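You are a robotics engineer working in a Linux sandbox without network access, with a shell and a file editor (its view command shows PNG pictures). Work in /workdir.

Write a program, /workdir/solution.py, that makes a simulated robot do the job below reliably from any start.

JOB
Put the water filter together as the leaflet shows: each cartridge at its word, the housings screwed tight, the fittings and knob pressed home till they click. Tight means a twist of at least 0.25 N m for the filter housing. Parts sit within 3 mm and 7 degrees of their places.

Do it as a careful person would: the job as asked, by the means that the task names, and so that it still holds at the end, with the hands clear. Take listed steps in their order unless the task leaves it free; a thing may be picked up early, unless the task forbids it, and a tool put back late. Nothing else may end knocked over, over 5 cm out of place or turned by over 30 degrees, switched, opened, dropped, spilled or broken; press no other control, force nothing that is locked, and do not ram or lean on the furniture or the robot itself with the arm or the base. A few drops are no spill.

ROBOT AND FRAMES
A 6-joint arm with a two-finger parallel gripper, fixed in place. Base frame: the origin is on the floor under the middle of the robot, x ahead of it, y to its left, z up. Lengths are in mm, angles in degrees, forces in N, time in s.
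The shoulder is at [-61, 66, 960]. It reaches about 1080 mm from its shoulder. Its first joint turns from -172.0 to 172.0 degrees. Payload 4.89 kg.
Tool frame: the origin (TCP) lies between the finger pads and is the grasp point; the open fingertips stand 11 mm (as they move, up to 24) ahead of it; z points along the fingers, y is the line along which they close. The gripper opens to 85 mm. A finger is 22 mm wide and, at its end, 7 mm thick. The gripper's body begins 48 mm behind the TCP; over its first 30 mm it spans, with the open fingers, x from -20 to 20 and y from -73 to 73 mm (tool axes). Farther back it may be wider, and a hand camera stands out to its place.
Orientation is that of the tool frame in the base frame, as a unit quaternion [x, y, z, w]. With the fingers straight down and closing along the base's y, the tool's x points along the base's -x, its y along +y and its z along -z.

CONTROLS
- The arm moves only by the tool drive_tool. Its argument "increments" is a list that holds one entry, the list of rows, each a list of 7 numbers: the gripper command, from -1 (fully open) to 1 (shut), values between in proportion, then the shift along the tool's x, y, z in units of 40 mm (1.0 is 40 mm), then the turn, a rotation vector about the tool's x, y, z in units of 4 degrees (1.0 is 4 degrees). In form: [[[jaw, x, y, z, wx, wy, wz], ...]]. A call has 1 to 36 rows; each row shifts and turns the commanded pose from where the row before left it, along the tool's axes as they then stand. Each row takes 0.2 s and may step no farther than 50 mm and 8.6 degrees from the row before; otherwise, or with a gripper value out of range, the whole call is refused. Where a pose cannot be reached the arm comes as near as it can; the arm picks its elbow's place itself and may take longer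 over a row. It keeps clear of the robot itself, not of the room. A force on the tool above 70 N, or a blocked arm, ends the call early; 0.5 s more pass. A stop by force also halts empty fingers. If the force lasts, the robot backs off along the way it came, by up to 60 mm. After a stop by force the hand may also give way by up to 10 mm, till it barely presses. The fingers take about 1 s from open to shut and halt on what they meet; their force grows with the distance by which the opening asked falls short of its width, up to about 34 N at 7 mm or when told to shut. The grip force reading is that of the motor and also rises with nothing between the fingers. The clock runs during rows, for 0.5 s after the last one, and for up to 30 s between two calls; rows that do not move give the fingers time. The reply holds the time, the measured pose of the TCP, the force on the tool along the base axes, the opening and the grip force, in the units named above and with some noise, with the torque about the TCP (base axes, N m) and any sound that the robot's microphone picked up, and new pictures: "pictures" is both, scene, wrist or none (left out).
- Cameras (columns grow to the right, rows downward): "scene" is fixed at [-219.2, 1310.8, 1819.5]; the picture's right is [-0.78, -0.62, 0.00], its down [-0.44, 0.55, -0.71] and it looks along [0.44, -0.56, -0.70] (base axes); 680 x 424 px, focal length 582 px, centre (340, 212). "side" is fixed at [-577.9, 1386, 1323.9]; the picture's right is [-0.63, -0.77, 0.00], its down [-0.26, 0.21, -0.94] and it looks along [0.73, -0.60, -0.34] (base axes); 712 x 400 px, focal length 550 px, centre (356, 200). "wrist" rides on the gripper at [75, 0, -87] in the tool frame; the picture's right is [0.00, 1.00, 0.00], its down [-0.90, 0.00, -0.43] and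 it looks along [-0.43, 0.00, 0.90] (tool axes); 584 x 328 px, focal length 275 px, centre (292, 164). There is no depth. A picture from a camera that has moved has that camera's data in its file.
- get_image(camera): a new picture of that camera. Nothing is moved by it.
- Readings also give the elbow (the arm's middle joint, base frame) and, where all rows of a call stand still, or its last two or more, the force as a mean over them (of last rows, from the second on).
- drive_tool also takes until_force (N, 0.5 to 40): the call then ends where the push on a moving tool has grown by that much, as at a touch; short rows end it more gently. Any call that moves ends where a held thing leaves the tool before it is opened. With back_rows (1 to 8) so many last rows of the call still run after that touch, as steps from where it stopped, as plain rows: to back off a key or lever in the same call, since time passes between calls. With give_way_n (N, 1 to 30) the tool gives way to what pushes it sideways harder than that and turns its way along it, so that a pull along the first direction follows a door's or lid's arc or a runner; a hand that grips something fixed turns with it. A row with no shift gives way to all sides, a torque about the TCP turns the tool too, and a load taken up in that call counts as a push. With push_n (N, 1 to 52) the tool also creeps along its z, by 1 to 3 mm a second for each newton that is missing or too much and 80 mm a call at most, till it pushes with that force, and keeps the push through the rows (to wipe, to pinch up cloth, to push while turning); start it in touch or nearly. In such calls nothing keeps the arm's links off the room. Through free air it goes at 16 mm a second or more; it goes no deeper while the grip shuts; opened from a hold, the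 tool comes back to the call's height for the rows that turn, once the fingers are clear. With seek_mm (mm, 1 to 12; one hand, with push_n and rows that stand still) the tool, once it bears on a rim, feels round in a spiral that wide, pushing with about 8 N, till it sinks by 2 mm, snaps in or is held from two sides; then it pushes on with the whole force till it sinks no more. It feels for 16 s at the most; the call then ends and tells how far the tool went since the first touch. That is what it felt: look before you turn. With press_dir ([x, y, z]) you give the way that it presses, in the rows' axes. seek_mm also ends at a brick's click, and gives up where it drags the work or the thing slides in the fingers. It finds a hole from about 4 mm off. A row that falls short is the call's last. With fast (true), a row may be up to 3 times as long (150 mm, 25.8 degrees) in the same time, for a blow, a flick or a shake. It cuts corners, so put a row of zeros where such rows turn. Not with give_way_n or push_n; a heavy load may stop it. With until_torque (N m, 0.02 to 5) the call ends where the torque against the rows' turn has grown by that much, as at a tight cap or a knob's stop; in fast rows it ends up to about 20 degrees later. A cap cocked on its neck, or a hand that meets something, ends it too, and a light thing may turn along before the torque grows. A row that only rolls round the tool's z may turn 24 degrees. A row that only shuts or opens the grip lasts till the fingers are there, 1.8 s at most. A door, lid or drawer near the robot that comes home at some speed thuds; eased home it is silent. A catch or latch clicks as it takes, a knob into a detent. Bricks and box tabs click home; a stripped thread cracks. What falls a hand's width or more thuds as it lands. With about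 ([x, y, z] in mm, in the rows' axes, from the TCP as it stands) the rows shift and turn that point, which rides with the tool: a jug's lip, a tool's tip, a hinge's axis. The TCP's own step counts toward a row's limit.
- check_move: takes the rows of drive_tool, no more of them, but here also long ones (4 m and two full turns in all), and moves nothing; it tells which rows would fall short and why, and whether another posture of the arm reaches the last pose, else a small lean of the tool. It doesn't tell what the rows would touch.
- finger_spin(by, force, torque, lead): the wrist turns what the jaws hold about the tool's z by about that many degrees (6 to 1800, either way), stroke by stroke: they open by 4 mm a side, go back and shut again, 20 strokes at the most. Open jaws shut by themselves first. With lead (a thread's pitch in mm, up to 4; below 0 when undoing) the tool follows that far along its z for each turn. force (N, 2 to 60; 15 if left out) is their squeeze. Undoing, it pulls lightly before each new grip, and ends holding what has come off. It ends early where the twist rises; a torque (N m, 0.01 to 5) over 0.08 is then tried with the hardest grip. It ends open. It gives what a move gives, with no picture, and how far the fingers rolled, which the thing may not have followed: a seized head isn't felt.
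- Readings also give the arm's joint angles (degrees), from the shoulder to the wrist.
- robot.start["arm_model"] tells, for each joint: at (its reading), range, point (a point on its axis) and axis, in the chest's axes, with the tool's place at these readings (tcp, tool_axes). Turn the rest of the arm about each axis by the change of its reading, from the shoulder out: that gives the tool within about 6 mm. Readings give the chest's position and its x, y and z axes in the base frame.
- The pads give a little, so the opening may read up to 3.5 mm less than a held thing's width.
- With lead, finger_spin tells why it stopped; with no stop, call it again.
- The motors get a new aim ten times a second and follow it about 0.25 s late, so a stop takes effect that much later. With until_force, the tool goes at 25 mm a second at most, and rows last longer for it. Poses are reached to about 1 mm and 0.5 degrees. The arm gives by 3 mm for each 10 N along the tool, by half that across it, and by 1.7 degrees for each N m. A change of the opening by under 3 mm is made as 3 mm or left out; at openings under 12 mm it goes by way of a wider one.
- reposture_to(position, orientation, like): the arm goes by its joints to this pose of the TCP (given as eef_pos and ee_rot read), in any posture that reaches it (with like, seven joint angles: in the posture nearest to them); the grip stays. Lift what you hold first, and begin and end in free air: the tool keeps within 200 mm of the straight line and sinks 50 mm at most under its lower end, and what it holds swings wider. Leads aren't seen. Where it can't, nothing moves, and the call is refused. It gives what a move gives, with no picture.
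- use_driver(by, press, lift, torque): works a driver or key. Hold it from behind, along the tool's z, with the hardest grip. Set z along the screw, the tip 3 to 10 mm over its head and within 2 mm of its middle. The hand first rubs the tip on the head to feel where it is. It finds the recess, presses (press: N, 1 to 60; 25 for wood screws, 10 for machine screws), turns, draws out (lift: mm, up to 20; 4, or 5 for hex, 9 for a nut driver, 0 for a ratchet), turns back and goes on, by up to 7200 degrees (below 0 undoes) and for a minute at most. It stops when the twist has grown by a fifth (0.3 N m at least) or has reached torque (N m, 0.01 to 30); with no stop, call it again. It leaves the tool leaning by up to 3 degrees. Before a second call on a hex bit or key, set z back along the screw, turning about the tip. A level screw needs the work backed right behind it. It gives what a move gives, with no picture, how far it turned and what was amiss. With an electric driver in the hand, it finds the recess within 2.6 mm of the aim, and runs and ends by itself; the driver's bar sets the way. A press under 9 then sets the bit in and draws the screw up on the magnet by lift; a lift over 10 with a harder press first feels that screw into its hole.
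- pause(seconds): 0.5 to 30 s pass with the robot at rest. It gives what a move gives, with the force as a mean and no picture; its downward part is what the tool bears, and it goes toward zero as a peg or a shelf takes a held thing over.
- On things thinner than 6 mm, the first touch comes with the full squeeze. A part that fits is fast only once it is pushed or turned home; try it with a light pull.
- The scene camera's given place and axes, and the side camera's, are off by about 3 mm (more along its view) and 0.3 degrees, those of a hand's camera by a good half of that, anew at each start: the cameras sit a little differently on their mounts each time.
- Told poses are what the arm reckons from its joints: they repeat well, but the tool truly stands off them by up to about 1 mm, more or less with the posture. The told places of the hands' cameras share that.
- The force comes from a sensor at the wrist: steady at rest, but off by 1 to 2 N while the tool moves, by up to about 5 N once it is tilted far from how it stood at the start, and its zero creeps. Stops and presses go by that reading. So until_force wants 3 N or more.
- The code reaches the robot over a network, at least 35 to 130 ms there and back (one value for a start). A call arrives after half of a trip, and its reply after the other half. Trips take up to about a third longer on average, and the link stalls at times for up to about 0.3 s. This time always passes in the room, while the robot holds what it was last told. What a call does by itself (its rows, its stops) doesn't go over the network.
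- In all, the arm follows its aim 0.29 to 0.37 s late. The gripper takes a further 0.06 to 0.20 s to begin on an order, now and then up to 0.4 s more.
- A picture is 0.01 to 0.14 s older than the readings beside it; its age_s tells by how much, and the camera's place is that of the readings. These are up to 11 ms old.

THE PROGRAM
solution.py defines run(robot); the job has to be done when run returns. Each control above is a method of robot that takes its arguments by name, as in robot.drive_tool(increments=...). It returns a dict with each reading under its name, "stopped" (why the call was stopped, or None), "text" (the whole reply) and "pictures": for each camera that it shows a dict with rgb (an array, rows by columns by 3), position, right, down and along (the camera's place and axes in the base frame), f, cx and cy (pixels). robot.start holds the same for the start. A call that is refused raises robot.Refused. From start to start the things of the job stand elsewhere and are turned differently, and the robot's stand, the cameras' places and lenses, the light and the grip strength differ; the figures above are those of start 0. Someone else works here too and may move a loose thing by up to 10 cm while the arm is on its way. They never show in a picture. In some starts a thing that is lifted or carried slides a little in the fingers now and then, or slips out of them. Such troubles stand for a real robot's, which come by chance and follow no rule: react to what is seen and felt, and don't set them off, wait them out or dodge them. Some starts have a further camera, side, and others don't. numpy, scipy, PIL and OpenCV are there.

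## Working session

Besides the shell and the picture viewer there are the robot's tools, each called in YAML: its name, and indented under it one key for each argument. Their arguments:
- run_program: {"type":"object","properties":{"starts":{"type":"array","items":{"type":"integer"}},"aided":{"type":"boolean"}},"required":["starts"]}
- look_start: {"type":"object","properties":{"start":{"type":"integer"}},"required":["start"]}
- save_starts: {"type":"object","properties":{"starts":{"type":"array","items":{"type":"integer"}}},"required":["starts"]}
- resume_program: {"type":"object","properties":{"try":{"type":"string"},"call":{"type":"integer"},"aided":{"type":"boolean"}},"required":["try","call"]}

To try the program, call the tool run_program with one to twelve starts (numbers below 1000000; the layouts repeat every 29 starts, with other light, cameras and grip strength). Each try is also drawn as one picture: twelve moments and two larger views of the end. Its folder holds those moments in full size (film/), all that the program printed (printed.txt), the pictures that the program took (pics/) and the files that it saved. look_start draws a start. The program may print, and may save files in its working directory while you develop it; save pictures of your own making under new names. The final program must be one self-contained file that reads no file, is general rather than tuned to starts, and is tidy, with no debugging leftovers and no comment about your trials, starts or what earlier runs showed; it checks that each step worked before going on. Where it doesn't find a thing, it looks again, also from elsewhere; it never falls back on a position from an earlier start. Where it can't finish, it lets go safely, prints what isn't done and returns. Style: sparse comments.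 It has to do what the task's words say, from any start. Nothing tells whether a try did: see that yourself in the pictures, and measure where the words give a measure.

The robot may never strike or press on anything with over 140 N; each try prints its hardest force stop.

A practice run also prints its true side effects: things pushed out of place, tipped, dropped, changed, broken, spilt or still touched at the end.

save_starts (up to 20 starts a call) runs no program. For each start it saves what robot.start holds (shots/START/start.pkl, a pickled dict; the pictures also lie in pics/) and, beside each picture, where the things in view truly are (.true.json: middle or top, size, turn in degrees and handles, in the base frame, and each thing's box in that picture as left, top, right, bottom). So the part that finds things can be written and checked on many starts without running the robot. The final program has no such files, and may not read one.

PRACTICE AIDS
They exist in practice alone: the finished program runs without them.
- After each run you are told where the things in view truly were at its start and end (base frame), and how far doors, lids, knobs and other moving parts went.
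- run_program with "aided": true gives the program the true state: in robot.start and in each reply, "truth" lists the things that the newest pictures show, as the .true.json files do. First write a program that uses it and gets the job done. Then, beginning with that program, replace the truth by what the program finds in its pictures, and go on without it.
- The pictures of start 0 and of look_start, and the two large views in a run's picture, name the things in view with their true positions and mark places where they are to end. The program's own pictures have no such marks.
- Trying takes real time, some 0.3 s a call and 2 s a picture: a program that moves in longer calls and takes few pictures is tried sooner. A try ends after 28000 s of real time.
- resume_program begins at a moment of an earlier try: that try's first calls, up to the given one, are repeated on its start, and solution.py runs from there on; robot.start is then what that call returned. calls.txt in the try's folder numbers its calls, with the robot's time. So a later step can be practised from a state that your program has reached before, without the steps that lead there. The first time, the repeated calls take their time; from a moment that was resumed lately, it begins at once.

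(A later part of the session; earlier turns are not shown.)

run_program:
  starts: [224,231,203,204,207,209,210,212]

```text
start 224: the program ran to its end; ended at 1722 s after 579 calls; force stops 0; side effects: purifier link0 on the floor; picture: runs/028_start224/film.png
truly, at the start (base frame, mm): filter base middle [560.0, -527.0, 767.0], turned -180.0 degrees; housing seal middle [648.0, -383.0, 755.0], turned -180.0 degrees; silt cartridge middle [766.0, -656.0, 783.0], turned -87.0 degrees; housing seal middle [560.0, -383.0, 755.0], turned -180.0 degrees; carbon cartridge middle [749.0, -475.0, 783.0], turned 15.0 degrees; housing seal middle [472.0, -383.0, 755.0], turned -180.0 degrees; mineral cartridge middle [757.0, -555.0, 783.0], turned 166.0 degrees; link tube middle [337.0, -651.0, 763.0], turned 32.0 degrees; link tube middle [226.0, -508.0, 763.0], turned 80.0 degrees; filter housing middle [844.0, -409.0, 768.0], turned -165.0 degrees; filter housing middle [840.0, -563.0, 768.0], turned -172.0 degrees; filter housing middle [870.0, -688.0, 768.0], turned 73.0 degrees; inlet elbow middle [302.0, -338.0, 748.0], turned -10.0 degrees; drain stopper middle [233.0, -553.0, 748.0], turned -91.0 degrees; pressure gauge middle [452.0, -651.0, 758.0], turned 137.0 degrees; filter spout middle [383.0, -324.0, 744.0], turned 86.0 degrees
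truly, at the end (base frame, mm): filter base middle [560.0, -528.0, 767.0], turned -180.0 degrees; housing seal middle [646.0, -560.0, 771.0], turned 178.0 degrees; silt cartridge middle [646.0, -559.0, 811.0], turned -87.0 degrees; housing seal middle [561.0, -560.0, 771.0], turned -127.0 degrees; carbon cartridge middle [560.0, -560.0, 811.0], turned 0.0 degrees; housing seal middle [475.0, -560.0, 771.0], turned -180.0 degrees; mineral cartridge middle [474.0, -560.0, 811.0], turned 166.0 degrees; link tube middle [869.0, -330.0, 7.0], turned -78.0 degrees; link tube middle [614.0, -486.0, 791.0], turned 0.0 degrees; filter housing middle [474.0, -561.0, 823.0], turned -101.0 degrees; filter housing middle [560.0, -560.0, 823.0], turned 100.0 degrees; filter housing middle [646.0, -560.0, 823.0], turned 139.0 degrees; inlet elbow middle [302.0, -338.0, 748.0], turned -10.0 degrees; drain stopper middle [233.0, -553.0, 748.0], turned -91.0 degrees; pressure gauge middle [452.0, -651.0, 758.0], turned 137.0 degrees; filter spout middle [383.0, -324.0, 744.0], turned 86.0 degrees
Stopped: the link did not go home
['seal', 'housing'] 10

start 231: the program ran to its end; ended at 714 s after 251 calls; force stops 0; side effects: none; picture: runs/028_start231/film.png
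truly, at the start (base frame, mm): filter base middle [502.0, -516.0, 767.0], turned -177.0 degrees; housing seal middle [638.0, -385.0, 755.0], turned -179.0 degrees; silt cartridge middle [690.0, -653.0, 783.0], turned 148.0 degrees; housing seal middle [550.0, -387.0, 755.0], turned -179.0 degrees; carbon cartridge middle [718.0, -375.0, 783.0], turned 163.0 degrees; housing seal middle [462.0, -389.0, 755.0], turned -179.0 degrees; mineral cartridge middle [703.0, -499.0, 783.0], turned 175.0 degrees; link tube middle [303.0, -674.0, 763.0], turned 127.0 degrees; link tube middle [144.0, -484.0, 763.0], turned 11.0 degrees; filter housing middle [818.0, -397.0, 789.0], turned 170.0 degrees; filter housing middle [802.0, -494.0, 768.0], turned -155.0 degrees; filter housing middle [817.0, -638.0, 768.0], turned -104.0 degrees; inlet elbow middle [345.0, -362.0, 748.0], turned -57.0 degrees; drain stopper middle [568.0, -666.0, 748.0], turned -15.0 degrees; pressure gauge middle [263.0, -334.0, 758.0], turned -175.0 degrees; filter spout middle [147.0, -377.0, 749.0], turned -25.0 degrees
truly, at the end (base frame, mm): filter base middle [502.0, -516.0, 767.0], turned -177.0 degrees; housing seal middle [417.0, -553.0, 771.0], turned -172.0 degrees; silt cartridge middle [589.0, -544.0, 811.0], turned 179.0 degrees; housing seal middle [589.0, -543.0, 771.0], turned -178.0 degrees; carbon cartridge middle [504.0, -548.0, 811.0], turned -145.0 degrees; housing seal middle [503.0, -548.0, 771.0], turned -152.0 degrees; mineral cartridge middle [418.0, -553.0, 811.0], turned -170.0 degrees; link tube middle [303.0, -674.0, 763.0], turned 127.0 degrees; link tube middle [144.0, -484.0, 763.0], turned 11.0 degrees; filter housing middle [590.0, -543.0, 823.0], turned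 121.0 degrees; filter housing middle [504.0, -548.0, 823.0], turned 68.0 degrees; filter housing middle [993.0, -689.0, 768.0], turned 162.0 degrees; inlet elbow middle [345.0, -362.0, 748.0], turned -57.0 degrees; drain stopper middle [568.0, -666.0, 748.0], turned -15.0 degrees; pressure gauge middle [263.0, -334.0, 758.0], turned -175.0 degrees; filter spout middle [147.0, -377.0, 749.0], turned -25.0 degrees
Stopped: no housing was found
['seal', 'cartridge', 'housing'] 8

start 203: the program ran to its end; ended at 2316 s after 1209 calls; force stops 0; side effects: none; picture: runs/028_start203/film.png
truly, at the start (base frame, mm): filter base middle [416.0, 557.0, 767.0], turned -91.0 degrees; housing seal middle [283.0, 648.0, 755.0], turned -90.0 degrees; silt cartridge middle [500.0, 748.0, 783.0], turned -12.0 degrees; housing seal middle [283.0, 560.0, 755.0], turned -90.0 degrees; carbon cartridge middle [259.0, 729.0, 783.0], turned 12.0 degrees; housing seal middle [283.0, 472.0, 755.0], turned -90.0 degrees; mineral cartridge middle [425.0, 746.0, 783.0], turned -101.0 degrees; link tube middle [550.0, 570.0, 763.0], turned 8.0 degrees; link tube middle [546.0, 442.0, 763.0], turned -20.0 degrees; filter housing middle [280.0, 848.0, 768.0], turned 126.0 degrees; filter housing middle [406.0, 868.0, 768.0], turned -74.0 degrees; filter housing middle [537.0, 866.0, 768.0], turned 50.0 degrees; inlet elbow middle [560.0, 162.0, 748.0], turned 125.0 degrees; drain stopper middle [555.0, 509.0, 748.0], turned 143.0 degrees; pressure gauge middle [545.0, 646.0, 758.0], turned 11.0 degrees; filter spout middle [331.0, 311.0, 749.0], turned -128.0 degrees
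truly, at the end (base frame, mm): filter base middle [417.0, 556.0, 767.0], turned -91.0 degrees; housing seal middle [451.0, 641.0, 771.0], turned -104.0 degrees; silt cartridge middle [451.0, 641.0, 811.0], turned -26.0 degrees; housing seal middle [449.0, 555.0, 771.0], turned -104.0 degrees; carbon cartridge middle [448.0, 555.0, 811.0], turned -93.0 degrees; housing seal middle [447.0, 469.0, 771.0], turned -136.0 degrees; mineral cartridge middle [447.0, 469.0, 811.0], turned -146.0 degrees; link tube middle [550.0, 570.0, 763.0], turned 8.0 degrees; link tube middle [546.0, 442.0, 763.0], turned -20.0 degrees; filter housing middle [451.0, 641.0, 823.0], turned 157.0 degrees; filter housing middle [386.0, 931.0, 789.0], turned 104.0 degrees; filter housing middle [449.0, 555.0, 823.0], turned -49.0 degrees; inlet elbow middle [560.0, 162.0, 748.0], turned 125.0 degrees; drain stopper middle [555.0, 509.0, 748.0], turned 143.0 degrees; pressure gauge middle [545.0, 646.0, 758.0], turned 11.0 degrees; filter spout middle [331.0, 311.0, 749.0], turned -128.0 degrees
Stopped: time
['seal', 'cartridge', 'housing'] 8

start 204: the program ran to its end; ended at 1168 s after 756 calls; force stops 0; side effects: none; picture: runs/028_start204/film.png
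truly, at the start (base frame, mm): filter base middle [478.0, -464.0, 767.0], turned -178.0 degrees; housing seal middle [507.0, -328.0, 755.0], turned 177.0 degrees; silt cartridge middle [555.0, -626.0, 783.0], turned -133.0 degrees; housing seal middle [419.0, -324.0, 755.0], turned 177.0 degrees; carbon cartridge middle [663.0, -307.0, 783.0], turned 41.0 degrees; housing seal middle [332.0, -319.0, 755.0], turned 177.0 degrees; mineral cartridge middle [665.0, -480.0, 783.0], turned -180.0 degrees; link tube middle [76.0, -426.0, 763.0], turned 72.0 degrees; link tube middle [169.0, -293.0, 763.0], turned -159.0 degrees; filter housing middle [774.0, -331.0, 789.0], turned 175.0 degrees; filter housing middle [751.0, -436.0, 768.0], turned 177.0 degrees; filter housing middle [702.0, -604.0, 768.0], turned 0.0 degrees; inlet elbow middle [142.0, -359.0, 748.0], turned 82.0 degrees; drain stopper middle [360.0, -586.0, 748.0], turned 60.0 degrees; pressure gauge middle [131.0, -678.0, 758.0], turned -116.0 degrees; filter spout middle [59.0, -621.0, 749.0], turned 56.0 degrees
truly, at the end (base frame, mm): filter base middle [478.0, -464.0, 767.0], turned -178.0 degrees; housing seal middle [580.0, -482.0, 788.0], turned 134.0 degrees; silt cartridge middle [555.0, -626.0, 783.0], turned -133.0 degrees; housing seal middle [565.0, -492.0, 793.0], turned 179.0 degrees; carbon cartridge middle [663.0, -307.0, 783.0], turned 41.0 degrees; housing seal middle [332.0, -320.0, 755.0], turned 177.0 degrees; mineral cartridge middle [665.0, -480.0, 783.0], turned -180.0 degrees; link tube middle [76.0, -426.0, 763.0], turned 72.0 degrees; link tube middle [169.0, -293.0, 763.0], turned -159.0 degrees; filter housing middle [774.0, -331.0, 789.0], turned 175.0 degrees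; filter housing middle [751.0, -436.0, 768.0], turned 177.0 degrees; filter housing middle [702.0, -604.0, 768.0], turned 0.0 degrees; inlet elbow middle [142.0, -359.0, 748.0], turned 82.0 degrees; drain stopper middle [360.0, -586.0, 748.0], turned 60.0 degrees; pressure gauge middle [131.0, -678.0, 758.0], turned -116.0 degrees; filter spout middle [59.0, -621.0, 749.0], turned 56.0 degrees
Stopped: there is no room to press the seal
['seal'] 0

start 207: the program ran to its end; ended at 800 s after 376 calls; force stops 0; side effects: none; picture: runs/028_start207/film.png
truly, at the start (base frame, mm): filter base middle [410.0, 394.0, 767.0], turned -92.0 degrees; housing seal middle [283.0, 498.0, 755.0], turned -90.0 degrees; silt cartridge middle [580.0, 617.0, 783.0], turned -114.0 degrees; housing seal middle [283.0, 410.0, 755.0], turned -90.0 degrees; carbon cartridge middle [293.0, 618.0, 783.0], turned -84.0 degrees; housing seal middle [283.0, 322.0, 755.0], turned -90.0 degrees; mineral cartridge middle [426.0, 600.0, 783.0], turned -54.0 degrees; link tube middle [590.0, 138.0, 763.0], turned 92.0 degrees; link tube middle [545.0, 391.0, 763.0], turned 173.0 degrees; filter housing middle [330.0, 704.0, 768.0], turned -91.0 degrees; filter housing middle [410.0, 723.0, 789.0], turned -103.0 degrees; filter housing middle [527.0, 742.0, 768.0], turned 68.0 degrees; inlet elbow middle [215.0, 328.0, 748.0], turned -2.0 degrees; drain stopper middle [357.0, 53.0, 748.0], turned 66.0 degrees; pressure gauge middle [572.0, 501.0, 758.0], turned 106.0 degrees; filter spout middle [550.0, 261.0, 749.0], turned 98.0 degrees
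truly, at the end (base frame, mm): filter base middle [410.0, 394.0, 767.0], turned -92.0 degrees; housing seal middle [460.0, 473.0, 783.0], turned -117.0 degrees; silt cartridge middle [580.0, 617.0, 783.0], turned -114.0 degrees; housing seal middle [453.0, 474.0, 793.0], turned 154.0 degrees; carbon cartridge middle [293.0, 618.0, 783.0], turned -84.0 degrees; housing seal middle [429.0, 566.0, 767.0], turned -52.0 degrees; mineral cartridge middle [426.0, 600.0, 783.0], turned -54.0 degrees; link tube middle [590.0, 138.0, 763.0], turned 92.0 degrees; link tube middle [545.0, 391.0, 763.0], turned 173.0 degrees; filter housing middle [330.0, 704.0, 768.0], turned -91.0 degrees; filter housing middle [410.0, 723.0, 789.0], turned -103.0 degrees; filter housing middle [527.0, 742.0, 768.0], turned 68.0 degrees; inlet elbow middle [215.0, 328.0, 748.0], turned -2.0 degrees; drain stopper middle [357.0, 53.0, 748.0], turned 66.0 degrees; pressure gauge middle [572.0, 501.0, 758.0], turned 106.0 degrees; filter spout middle [550.0, 261.0, 749.0], turned 98.0 degrees
Stopped: the seal lies where it cannot be gripped
['seal'] 0

start 209: the program ran to its end; ended at 1441 s after 528 calls; force stops 0; side effects: none; picture: runs/028_start209/film.png
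truly, at the start (base frame, mm): filter base middle [484.0, -525.0, 767.0], turned 180.0 degrees; housing seal middle [652.0, -394.0, 755.0], turned -178.0 degrees; silt cartridge middle [678.0, -639.0, 783.0], turned 117.0 degrees; housing seal middle [564.0, -397.0, 755.0], turned -178.0 degrees; carbon cartridge middle [680.0, -486.0, 783.0], turned -103.0 degrees; housing seal middle [476.0, -400.0, 755.0], turned -178.0 degrees; mineral cartridge middle [688.0, -565.0, 783.0], turned -2.0 degrees; link tube middle [69.0, -636.0, 763.0], turned 121.0 degrees; link tube middle [107.0, -400.0, 763.0], turned -53.0 degrees; filter housing middle [767.0, -387.0, 768.0], turned 86.0 degrees; filter housing middle [781.0, -516.0, 768.0], turned 40.0 degrees; filter housing middle [781.0, -632.0, 768.0], turned -25.0 degrees; inlet elbow middle [197.0, -385.0, 748.0], turned -55.0 degrees; drain stopper middle [92.0, -528.0, 748.0], turned -128.0 degrees; pressure gauge middle [298.0, -551.0, 758.0], turned -136.0 degrees; filter spout middle [181.0, -660.0, 749.0], turned -36.0 degrees
truly, at the end (base frame, mm): filter base middle [484.0, -525.0, 767.0], turned 180.0 degrees; housing seal middle [571.0, -558.0, 771.0], turned 134.0 degrees; silt cartridge middle [570.0, -557.0, 811.0], turned 102.0 degrees; housing seal middle [398.0, -557.0, 771.0], turned -152.0 degrees; carbon cartridge middle [484.0, -558.0, 811.0], turned 169.0 degrees; housing seal middle [483.0, -557.0, 771.0], turned -162.0 degrees; mineral cartridge middle [398.0, -557.0, 811.0], turned -47.0 degrees; link tube middle [430.0, -483.0, 791.0], turned 180.0 degrees; link tube middle [539.0, -483.0, 791.0], turned 0.0 degrees; filter housing middle [398.0, -557.0, 823.0], turned 100.0 degrees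; filter housing middle [484.0, -557.0, 823.0], turned 141.0 degrees; filter housing middle [570.0, -557.0, 823.0], turned 82.0 degrees; inlet elbow middle [623.0, -483.0, 787.0], turned -180.0 degrees; drain stopper middle [584.0, -483.0, 782.0], turned 2.0 degrees; pressure gauge middle [96.0, -434.0, 753.0], turned 147.0 degrees; filter spout middle [181.0, -660.0, 749.0], turned -36.0 degrees
Stopped: no gauge was found
['seal', 'cartridge', 'housing', 'stopper', 'gauge'] 13

start 210: the program ran to its end; ended at 1138 s after 415 calls; force stops 0; side effects: none; picture: runs/028_start210/film.png
truly, at the start (base frame, mm): filter base middle [413.0, 492.0, 767.0], turned -88.0 degrees; housing seal middle [265.0, 524.0, 755.0], turned -85.0 degrees; silt cartridge middle [558.0, 609.0, 783.0], turned -2.0 degrees; housing seal middle [272.0, 436.0, 755.0], turned -85.0 degrees; carbon cartridge middle [303.0, 685.0, 783.0], turned -105.0 degrees; housing seal middle [279.0, 349.0, 755.0], turned -85.0 degrees; mineral cartridge middle [432.0, 715.0, 783.0], turned -57.0 degrees; link tube middle [578.0, 290.0, 763.0], turned -147.0 degrees; link tube middle [473.0, 105.0, 763.0], turned 17.0 degrees; filter housing middle [319.0, 799.0, 768.0], turned -20.0 degrees; filter housing middle [432.0, 794.0, 789.0], turned -70.0 degrees; filter housing middle [549.0, 802.0, 789.0], turned -118.0 degrees; inlet elbow middle [279.0, 249.0, 748.0], turned 79.0 degrees; drain stopper middle [565.0, 534.0, 748.0], turned 58.0 degrees; pressure gauge middle [479.0, 298.0, 766.0], turned -90.0 degrees; filter spout middle [540.0, 428.0, 749.0], turned 37.0 degrees
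truly, at the end (base frame, mm): filter base middle [414.0, 492.0, 767.0], turned -88.0 degrees; housing seal middle [442.0, 579.0, 771.0], turned -101.0 degrees; silt cartridge middle [442.0, 580.0, 811.0], turned 13.0 degrees; housing seal middle [446.0, 493.0, 771.0], turned -57.0 degrees; carbon cartridge middle [446.0, 494.0, 811.0], turned -90.0 degrees; housing seal middle [449.0, 407.0, 771.0], turned -32.0 degrees; mineral cartridge middle [449.0, 408.0, 811.0], turned -73.0 degrees; link tube middle [370.0, 544.0, 791.0], turned -88.0 degrees; link tube middle [374.0, 437.0, 791.0], turned 92.0 degrees; filter housing middle [449.0, 407.0, 823.0], turned -153.0 degrees; filter housing middle [446.0, 493.0, 823.0], turned -61.0 degrees; filter housing middle [443.0, 579.0, 823.0], turned -100.0 degrees; inlet elbow middle [403.0, 650.0, 748.0], turned 52.0 degrees; drain stopper middle [368.0, 590.0, 782.0], turned -168.0 degrees; pressure gauge middle [479.0, 298.0, 766.0], turned -90.0 degrees; filter spout middle [540.0, 428.0, 749.0], turned 37.0 degrees
Stopped: the elbow lies where it cannot be gripped
['seal', 'cartridge', 'housing', 'elbow'] 12

start 212: the program ran to its end; ended at 1384 s after 504 calls; force stops 0; side effects: none; picture: runs/028_start212/film.png
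truly, at the start (base frame, mm): filter base middle [462.0, -497.0, 767.0], turned 179.0 degrees; housing seal middle [553.0, -365.0, 755.0], turned 167.0 degrees; silt cartridge middle [629.0, -616.0, 783.0], turned -118.0 degrees; housing seal middle [468.0, -344.0, 755.0], turned 167.0 degrees; carbon cartridge middle [653.0, -339.0, 783.0], turned -3.0 degrees; housing seal middle [382.0, -324.0, 755.0], turned 167.0 degrees; mineral cartridge middle [671.0, -483.0, 783.0], turned 175.0 degrees; link tube middle [91.0, -419.0, 763.0], turned 112.0 degrees; link tube middle [359.0, -638.0, 763.0], turned -6.0 degrees; filter housing middle [746.0, -360.0, 768.0], turned -46.0 degrees; filter housing middle [766.0, -484.0, 768.0], turned 23.0 degrees; filter housing middle [751.0, -614.0, 768.0], turned 125.0 degrees; inlet elbow middle [74.0, -487.0, 748.0], turned -5.0 degrees; drain stopper middle [178.0, -331.0, 748.0], turned -141.0 degrees; pressure gauge middle [147.0, -635.0, 758.0], turned -47.0 degrees; filter spout middle [142.0, -744.0, 749.0], turned 162.0 degrees
truly, at the end (base frame, mm): filter base middle [461.0, -498.0, 767.0], turned 179.0 degrees; housing seal middle [546.0, -532.0, 771.0], turned 171.0 degrees; silt cartridge middle [546.0, -533.0, 811.0], turned -118.0 degrees; housing seal middle [459.0, -530.0, 771.0], turned -171.0 degrees; carbon cartridge middle [460.0, -530.0, 811.0], turned 78.0 degrees; housing seal middle [374.0, -527.0, 771.0], turned 163.0 degrees; mineral cartridge middle [374.0, -528.0, 811.0], turned 160.0 degrees; link tube middle [407.0, -455.0, 791.0], turned 179.0 degrees; link tube middle [515.0, -457.0, 791.0], turned 179.0 degrees; filter housing middle [374.0, -528.0, 823.0], turned -129.0 degrees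; filter housing middle [460.0, -530.0, 823.0], turned 113.0 degrees; filter housing middle [546.0, -532.0, 823.0], turned 65.0 degrees; inlet elbow middle [600.0, -460.0, 787.0], turned 177.0 degrees; drain stopper middle [562.0, -459.0, 782.0], turned -2.0 degrees; pressure gauge middle [462.0, -456.0, 786.0], turned 179.0 degrees; filter spout middle [331.0, -434.0, 832.0], turned 178.0 degrees
['seal', 'cartridge', 'housing', 'link', 'knob'] 16
```

```bash
cd /workdir/dev; cat > sg.sh <<'EOF'
#!/bin/bash
# short log with view numbers: sg.sh run start [from-pattern]
f=/workdir/runs/$1_start$2/log.txt
awk '/^view/{v=$2;next} {print v": "$0}' $f | sed -n "/${3:-.}/,\$p" | grep -v ": \(checkpoint\|base\|load\|held\|insert\|bring\|in \|feel\|stroke\|stopped${X:+\\|$X}\)" | sed -e 's/stopped in row \([0-9]*\): the force on the tool changed by as much as was asked; the commanded pose now lies on the row.s line, as far along as the tool got/F@\1/' -e "s/array(//g; s/'//g; s/  */ /g; s/\[ /[/g; s/\.[0-9]*\([],]\)/\1/g; s/, tilt,/ t/g; s/, yaw,/ y/g; s/ cartridge//" | cut -c1-${W:-130}
EOF
chmod +x sg.sh; X=confirm ./sg.sh 028 204 | head -50; echo; X=confirm ./sg.sh 028 207 | head -60
```

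```text
12: survey [(leaf, 1.0), (bloc, 0.78), (rack, 0.58), (hous, 0.8), (hous, 0.65), (hous, 0.64), (mine, 0.66), (carb, 0.71), (silt, 0
12: CARRY seal ([-35, -134, 12. ]) t 0 y 0.0) to ([-86, 32, 28]) t 0 y 0.0) seated cost 11.6 gape 24.5 tilts [0. 0]
14: pick seal short 0.7 None opening 6.3 6.5 F [0.6 -0.99 0]
15: dropped stopped in row 10: the held thing left the tool; the commanded pose is now the measured one 0.0 []
15: seek seal [541.3 -492.3 826. ]
19: admit seal 0.89 False ([-85, 24. , 42]) t 26 y -0.2)
19: REVIEW
29: shares []
29: CARRY seal ([51, -142, 12]) t 0 y -0.0) to ([-86, 32, 28]) t 0 y 60.0) seated cost 11.6 gape 24.5 tilts [0. 0]
31: pick seal short 0.6 None opening 6.3 6.5 F [0.55 -1.19 0]
45: CARRY seal ([52, -142, 12]) t 0 y -0.4) to ([-86, 32, 28]) t 0 y 90.0) seated cost 11.6 gape 24.5 tilts [0. 0]
47: pick seal short 0.6 None opening 6.3 6.5 F [0.3 -0.97 -0]
48: LET FALL seal 7 19 ([21, -95. , 92]) t 0 y 22.2)
48: dropped None 0.0 []
48: seek seal [486. -371.1 883]
52: admit seal 0.85 True ([28, -121, 12]) t 0 y -0.1)
52: REVIEW
62: shares []
62: CARRY seal ([28. , -120, 12]) t 0 y 0.0) to ([-86, 32, 28]) t 0 y 90.0) seated cost 11.6 gape 24.5 tilts [0. 0]
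64: pick seal short 0.5 None opening 6.3 6.5 F [-0.07 -0.51 -0]
78: CARRY seal ([27, -121, 12]) t 0 y -0.0) to ([-86, 32, 28]) t 0 y 120.0) seated cost 11.7 gape 24.5 tilts [0. 0]
80: pick seal short 0.8 None opening 6.3 6.5 F [0.69 -1.24 -0]
94: CARRY seal ([26, -121, 12]) t 0 y -0.1) to ([-86, 32, 28]) t 0 y -60.0) seated cost 11.7 gape 24.5 tilts [0. 0]
96: pick seal short 0.8 None opening 6.3 6.5 F [0.44 -1.06 0. ]
110: CARRY seal ([25, -122, 12]) t 0 y -0.2) to ([-86, 32, 28]) t 0 y -90.0) seated cost 12.1 gape 24.5 tilts [0. 0]
112: pick seal short 0.5 None opening 6.3 6.5 F [0.87 -1.06 -0]
113: dropped stopped in row 6: the held thing left the tool; the commanded pose is now the measured one 0.0 []
113: seek seal [427.3 -349.7 858]
117: admit seal 0.84 True ([35, -125, 12]) t 0 y -0.0)
117: REVIEW
127: shares [(seal, 0.13)]
129: admit seal 0.87 False ([-70, 33, 39. ]) t 24 y 6.7)
129: CARRY seal ([35, -124, 12]) t 0 y -0.0) to ([-86, 32, 28]) t 0 y 15.0) seated cost 11.6 gape 24.5 tilts [0. 0]
131: pick seal short 0.9 None opening 6.3 6.5 F [-0.03 -0.93 0]
145: CARRY seal ([36, -125, 12]) t 0 y -0.0) to ([-86, 32, 28]) t 0 y -15.0) seated cost 11.6 gape 24.5 tilts [0. 0]
147: pick seal short 0.6 None opening 6.3 6.5 F [0.26 -0.73 -0]
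161: CARRY seal ([37, -126, 12]) t 0 y 0.1) to ([-86, 32, 28]) t 0 y 150.0) seated cost 12.0 gape 24.5 tilts [0. 0]
163: pick seal short 0.3 None opening 6.3 6.5 F [0.64 0.1 0]
177: CARRY seal ([37. , -122, 12]) t 0 y 0.2) to ([-86, 32, 28]) t 0 y -180.0) seated cost 12.6 gape 24.5 tilts [0. 0]
179: pick seal short 0.3 None opening 6.3 6.5 F [0.58 -0.77 -0]
189: SHORT [2.9 1.4 -3] t: 1095.2 | eef_pos: [541, -491, 819] | ee_rot: [0, -0, -0, -0] | ft_force: [-2, -8, 7] | moment: [-0, 0, 
193: CARRY seal ([34, -122, 12]) t 0 y 0.2) to ([-86, 32, 28]) t 0 y 30.0) seated cost 19.6 gape 24.5 tilts [0. 0]
195: pick seal short 0.7 None opening 6.3 6.5 F [0.06 -0.84 1]
200: seated seal 0.39 1 [0.1 16.9 0. 0. ]

12: survey [(leaf, 1.0), (bloc, 0.72), (rack, 0.53), (hous, 0.73), (hous, 0.68), (hous, 0.63), (mine, 0.6), (carb, 0.75), (silt, 0
14: admit spout 0.44 True ([170, 196, 12]) t 94 y -147.2)
14: CARRY seal ([-98, -131, 12. ]) t 0 y 0.0) to ([-86, 32, 28]) t 0 y 0.0) seated cost 11.6 gape 24.5 tilts [0. 0]
16: pick seal short 0.7 None opening 6.5 6.5 F [0.18 -0.08 0.3 ]
17: LET FALL seal 5 10 ([-92, -48, 62. ]) t 0 y -0.0)
17: dropped None 0.0 []
17: seek seal [421.6 463.6 852]
21: admit seal 0.8 False ([-90, -85, 22]) t 19 y -71.6)
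21: REVIEW
31: shares [(spou, 0.47)]
33: admit spout 0.47 True ([170, 196, 12]) t 94 y -147.2)
33: CARRY seal ([-90, -85, 22]) t 19 y -71.5) to ([-86, 32, 28]) t 0 y -60.0) seated cost 11.9 gape 24.5 tilts [19. 0]
35: pick seal short 0.4 None opening 4.0 6.5 F [-0.63 -0.12 0]
37: dropped F@3 0.0 []
37: seek seal [451.8 450.6 815. ]
41: admit seal 0.77 False ([76, -123, 12]) t 0 y -0.1)
43: admit seal 0.8 False ([76, -123, 12]) t 0 y -0.1)
55: admit seal 0.71 False ([-10, -127, 10]) t 6 y 79.8)
65: REVIEW
75: shares []
75: CARRY seal ([-10, -127, 12]) t 0 y 0.0) to ([-86, 32, 28]) t 0 y 15.0) seated cost 11.6 gape 24.5 tilts [0. 0]
77: pick seal short 1.0 None opening 6.5 6.5 F [-0.26 0.29 0]
88: dropped F@3 0.0 []
88: seek seal [423.8 480.7 816]
92: admit seal 0.7 False ([-84, 27, 46]) t 22 y 1.2)
92: REVIEW
102: shares [(spou, 0.47), (seal, 0.35)]
104: admit spout 0.46 True ([170, 196, 12]) t 94 y -147.3)
106: admit seal 0.41 False ([-84, 27, 44]) t 28 y 3.4)
106: CARRY seal ([77. , -124. , 12]) t 0 y -0.0) to ([-86, 32, 28]) t 0 y -30.0) seated cost 11.6 gape 24.5 tilts [0. 0]
108: pick seal short 0.4 None opening 6.5 6.5 F [0.37 0.15 0]
110: SHORT [-0.6 -0.1 -5] t: 416.2 | eef_pos: [452, 453, 822] | ee_rot: [-0, 0, 0, -0] | ft_force: [-0, -2, 12] | moment: [-0, 0, 
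111: SHORT [0. -0.7 -4] t: 424.5 | eef_pos: [453, 454, 821] | ee_rot: [-0, 0, -0, 0] | ft_force: [-1, -2, 14] | moment: [0, 0, 0] 
112: no room
114: seek seal [283.94 320.42 761]
118: admit seal 0.77 True ([78, -124. , 12]) t 0 y -0.0)
118: CARRY seal ([78, -124. , 12]) t 0 y -0.0) to ([-86, 32, 28]) t 0 y 0.0) seated cost 11.6 gape 24.5 tilts [0. 0]
120: pick seal short 0.5 None opening 6.5 6.5 F [0.59 -0.06 -0]
122: SHORT [0.3 1.5 -4] t: 471.3 | eef_pos: [427, 497, 821] | ee_rot: [-0, 0, 0, -0] | ft_force: [-3, 1, 9] | moment: [-0, -0, 0] 
126: dropped F@3 0.0 []
126: seek seal [428.3 494.9 818. ]
130: admit seal 0.64 False ([-77, 44, 40]) t 25 y -2.0)
130: REVIEW
140: shares []
142: admit seal 0.64 False ([-87, 11, 42]) t 29 y 3.5)
144: admit seal 0.57 False ([-97, 15. , 52]) t 28 y -5.4)
146: admit seal 0.52 False ([-87, 13, 28]) t 7 y 1.4)
146: CARRY seal ([-97, 15. , 52]) t 28 y -5.4) to ([-86, 32, 28]) t 0 y -90.0) seated cost 12.2 gape 24.5 tilts [28. 0]
148: pick seal short 1.5 None opening 0.0 6.5 F [-0.71 1.27 2]
148: seek seal [428.63 491.3 794]
152: admit seal 0.71 False ([-98, -4, 37]) t 21 y -1.3)
152: CARRY seal ([-98, -4, 37]) t 21 y -1.3) to ([-86, 32, 28]) t 0 y 60.0) seated cost 12.4 gape 24.5 tilts [22. 0]
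154: pick seal short 0.6 None opening 6.5 6.5 F [-0.1 0.1 1]
161: no room
163: seek seal [409.08 489.27 787]
167: admit seal 0.82 False ([-95. , -2, 38]) t 22 y -1.2)
167: CARRY seal ([-95. , -2, 38]) t 22 y -1.2) to ([-86, 32, 28]) t 0 y -105.0) seated cost 13.3 gape 24.5 tilts [22. 0]
169: pick seal short 0.4 None opening 6.5 6.5 F [-0.55 -0.08 1]
171: dropped F@3 0.0 []
171: seek seal [468.2 469.7 809]
```

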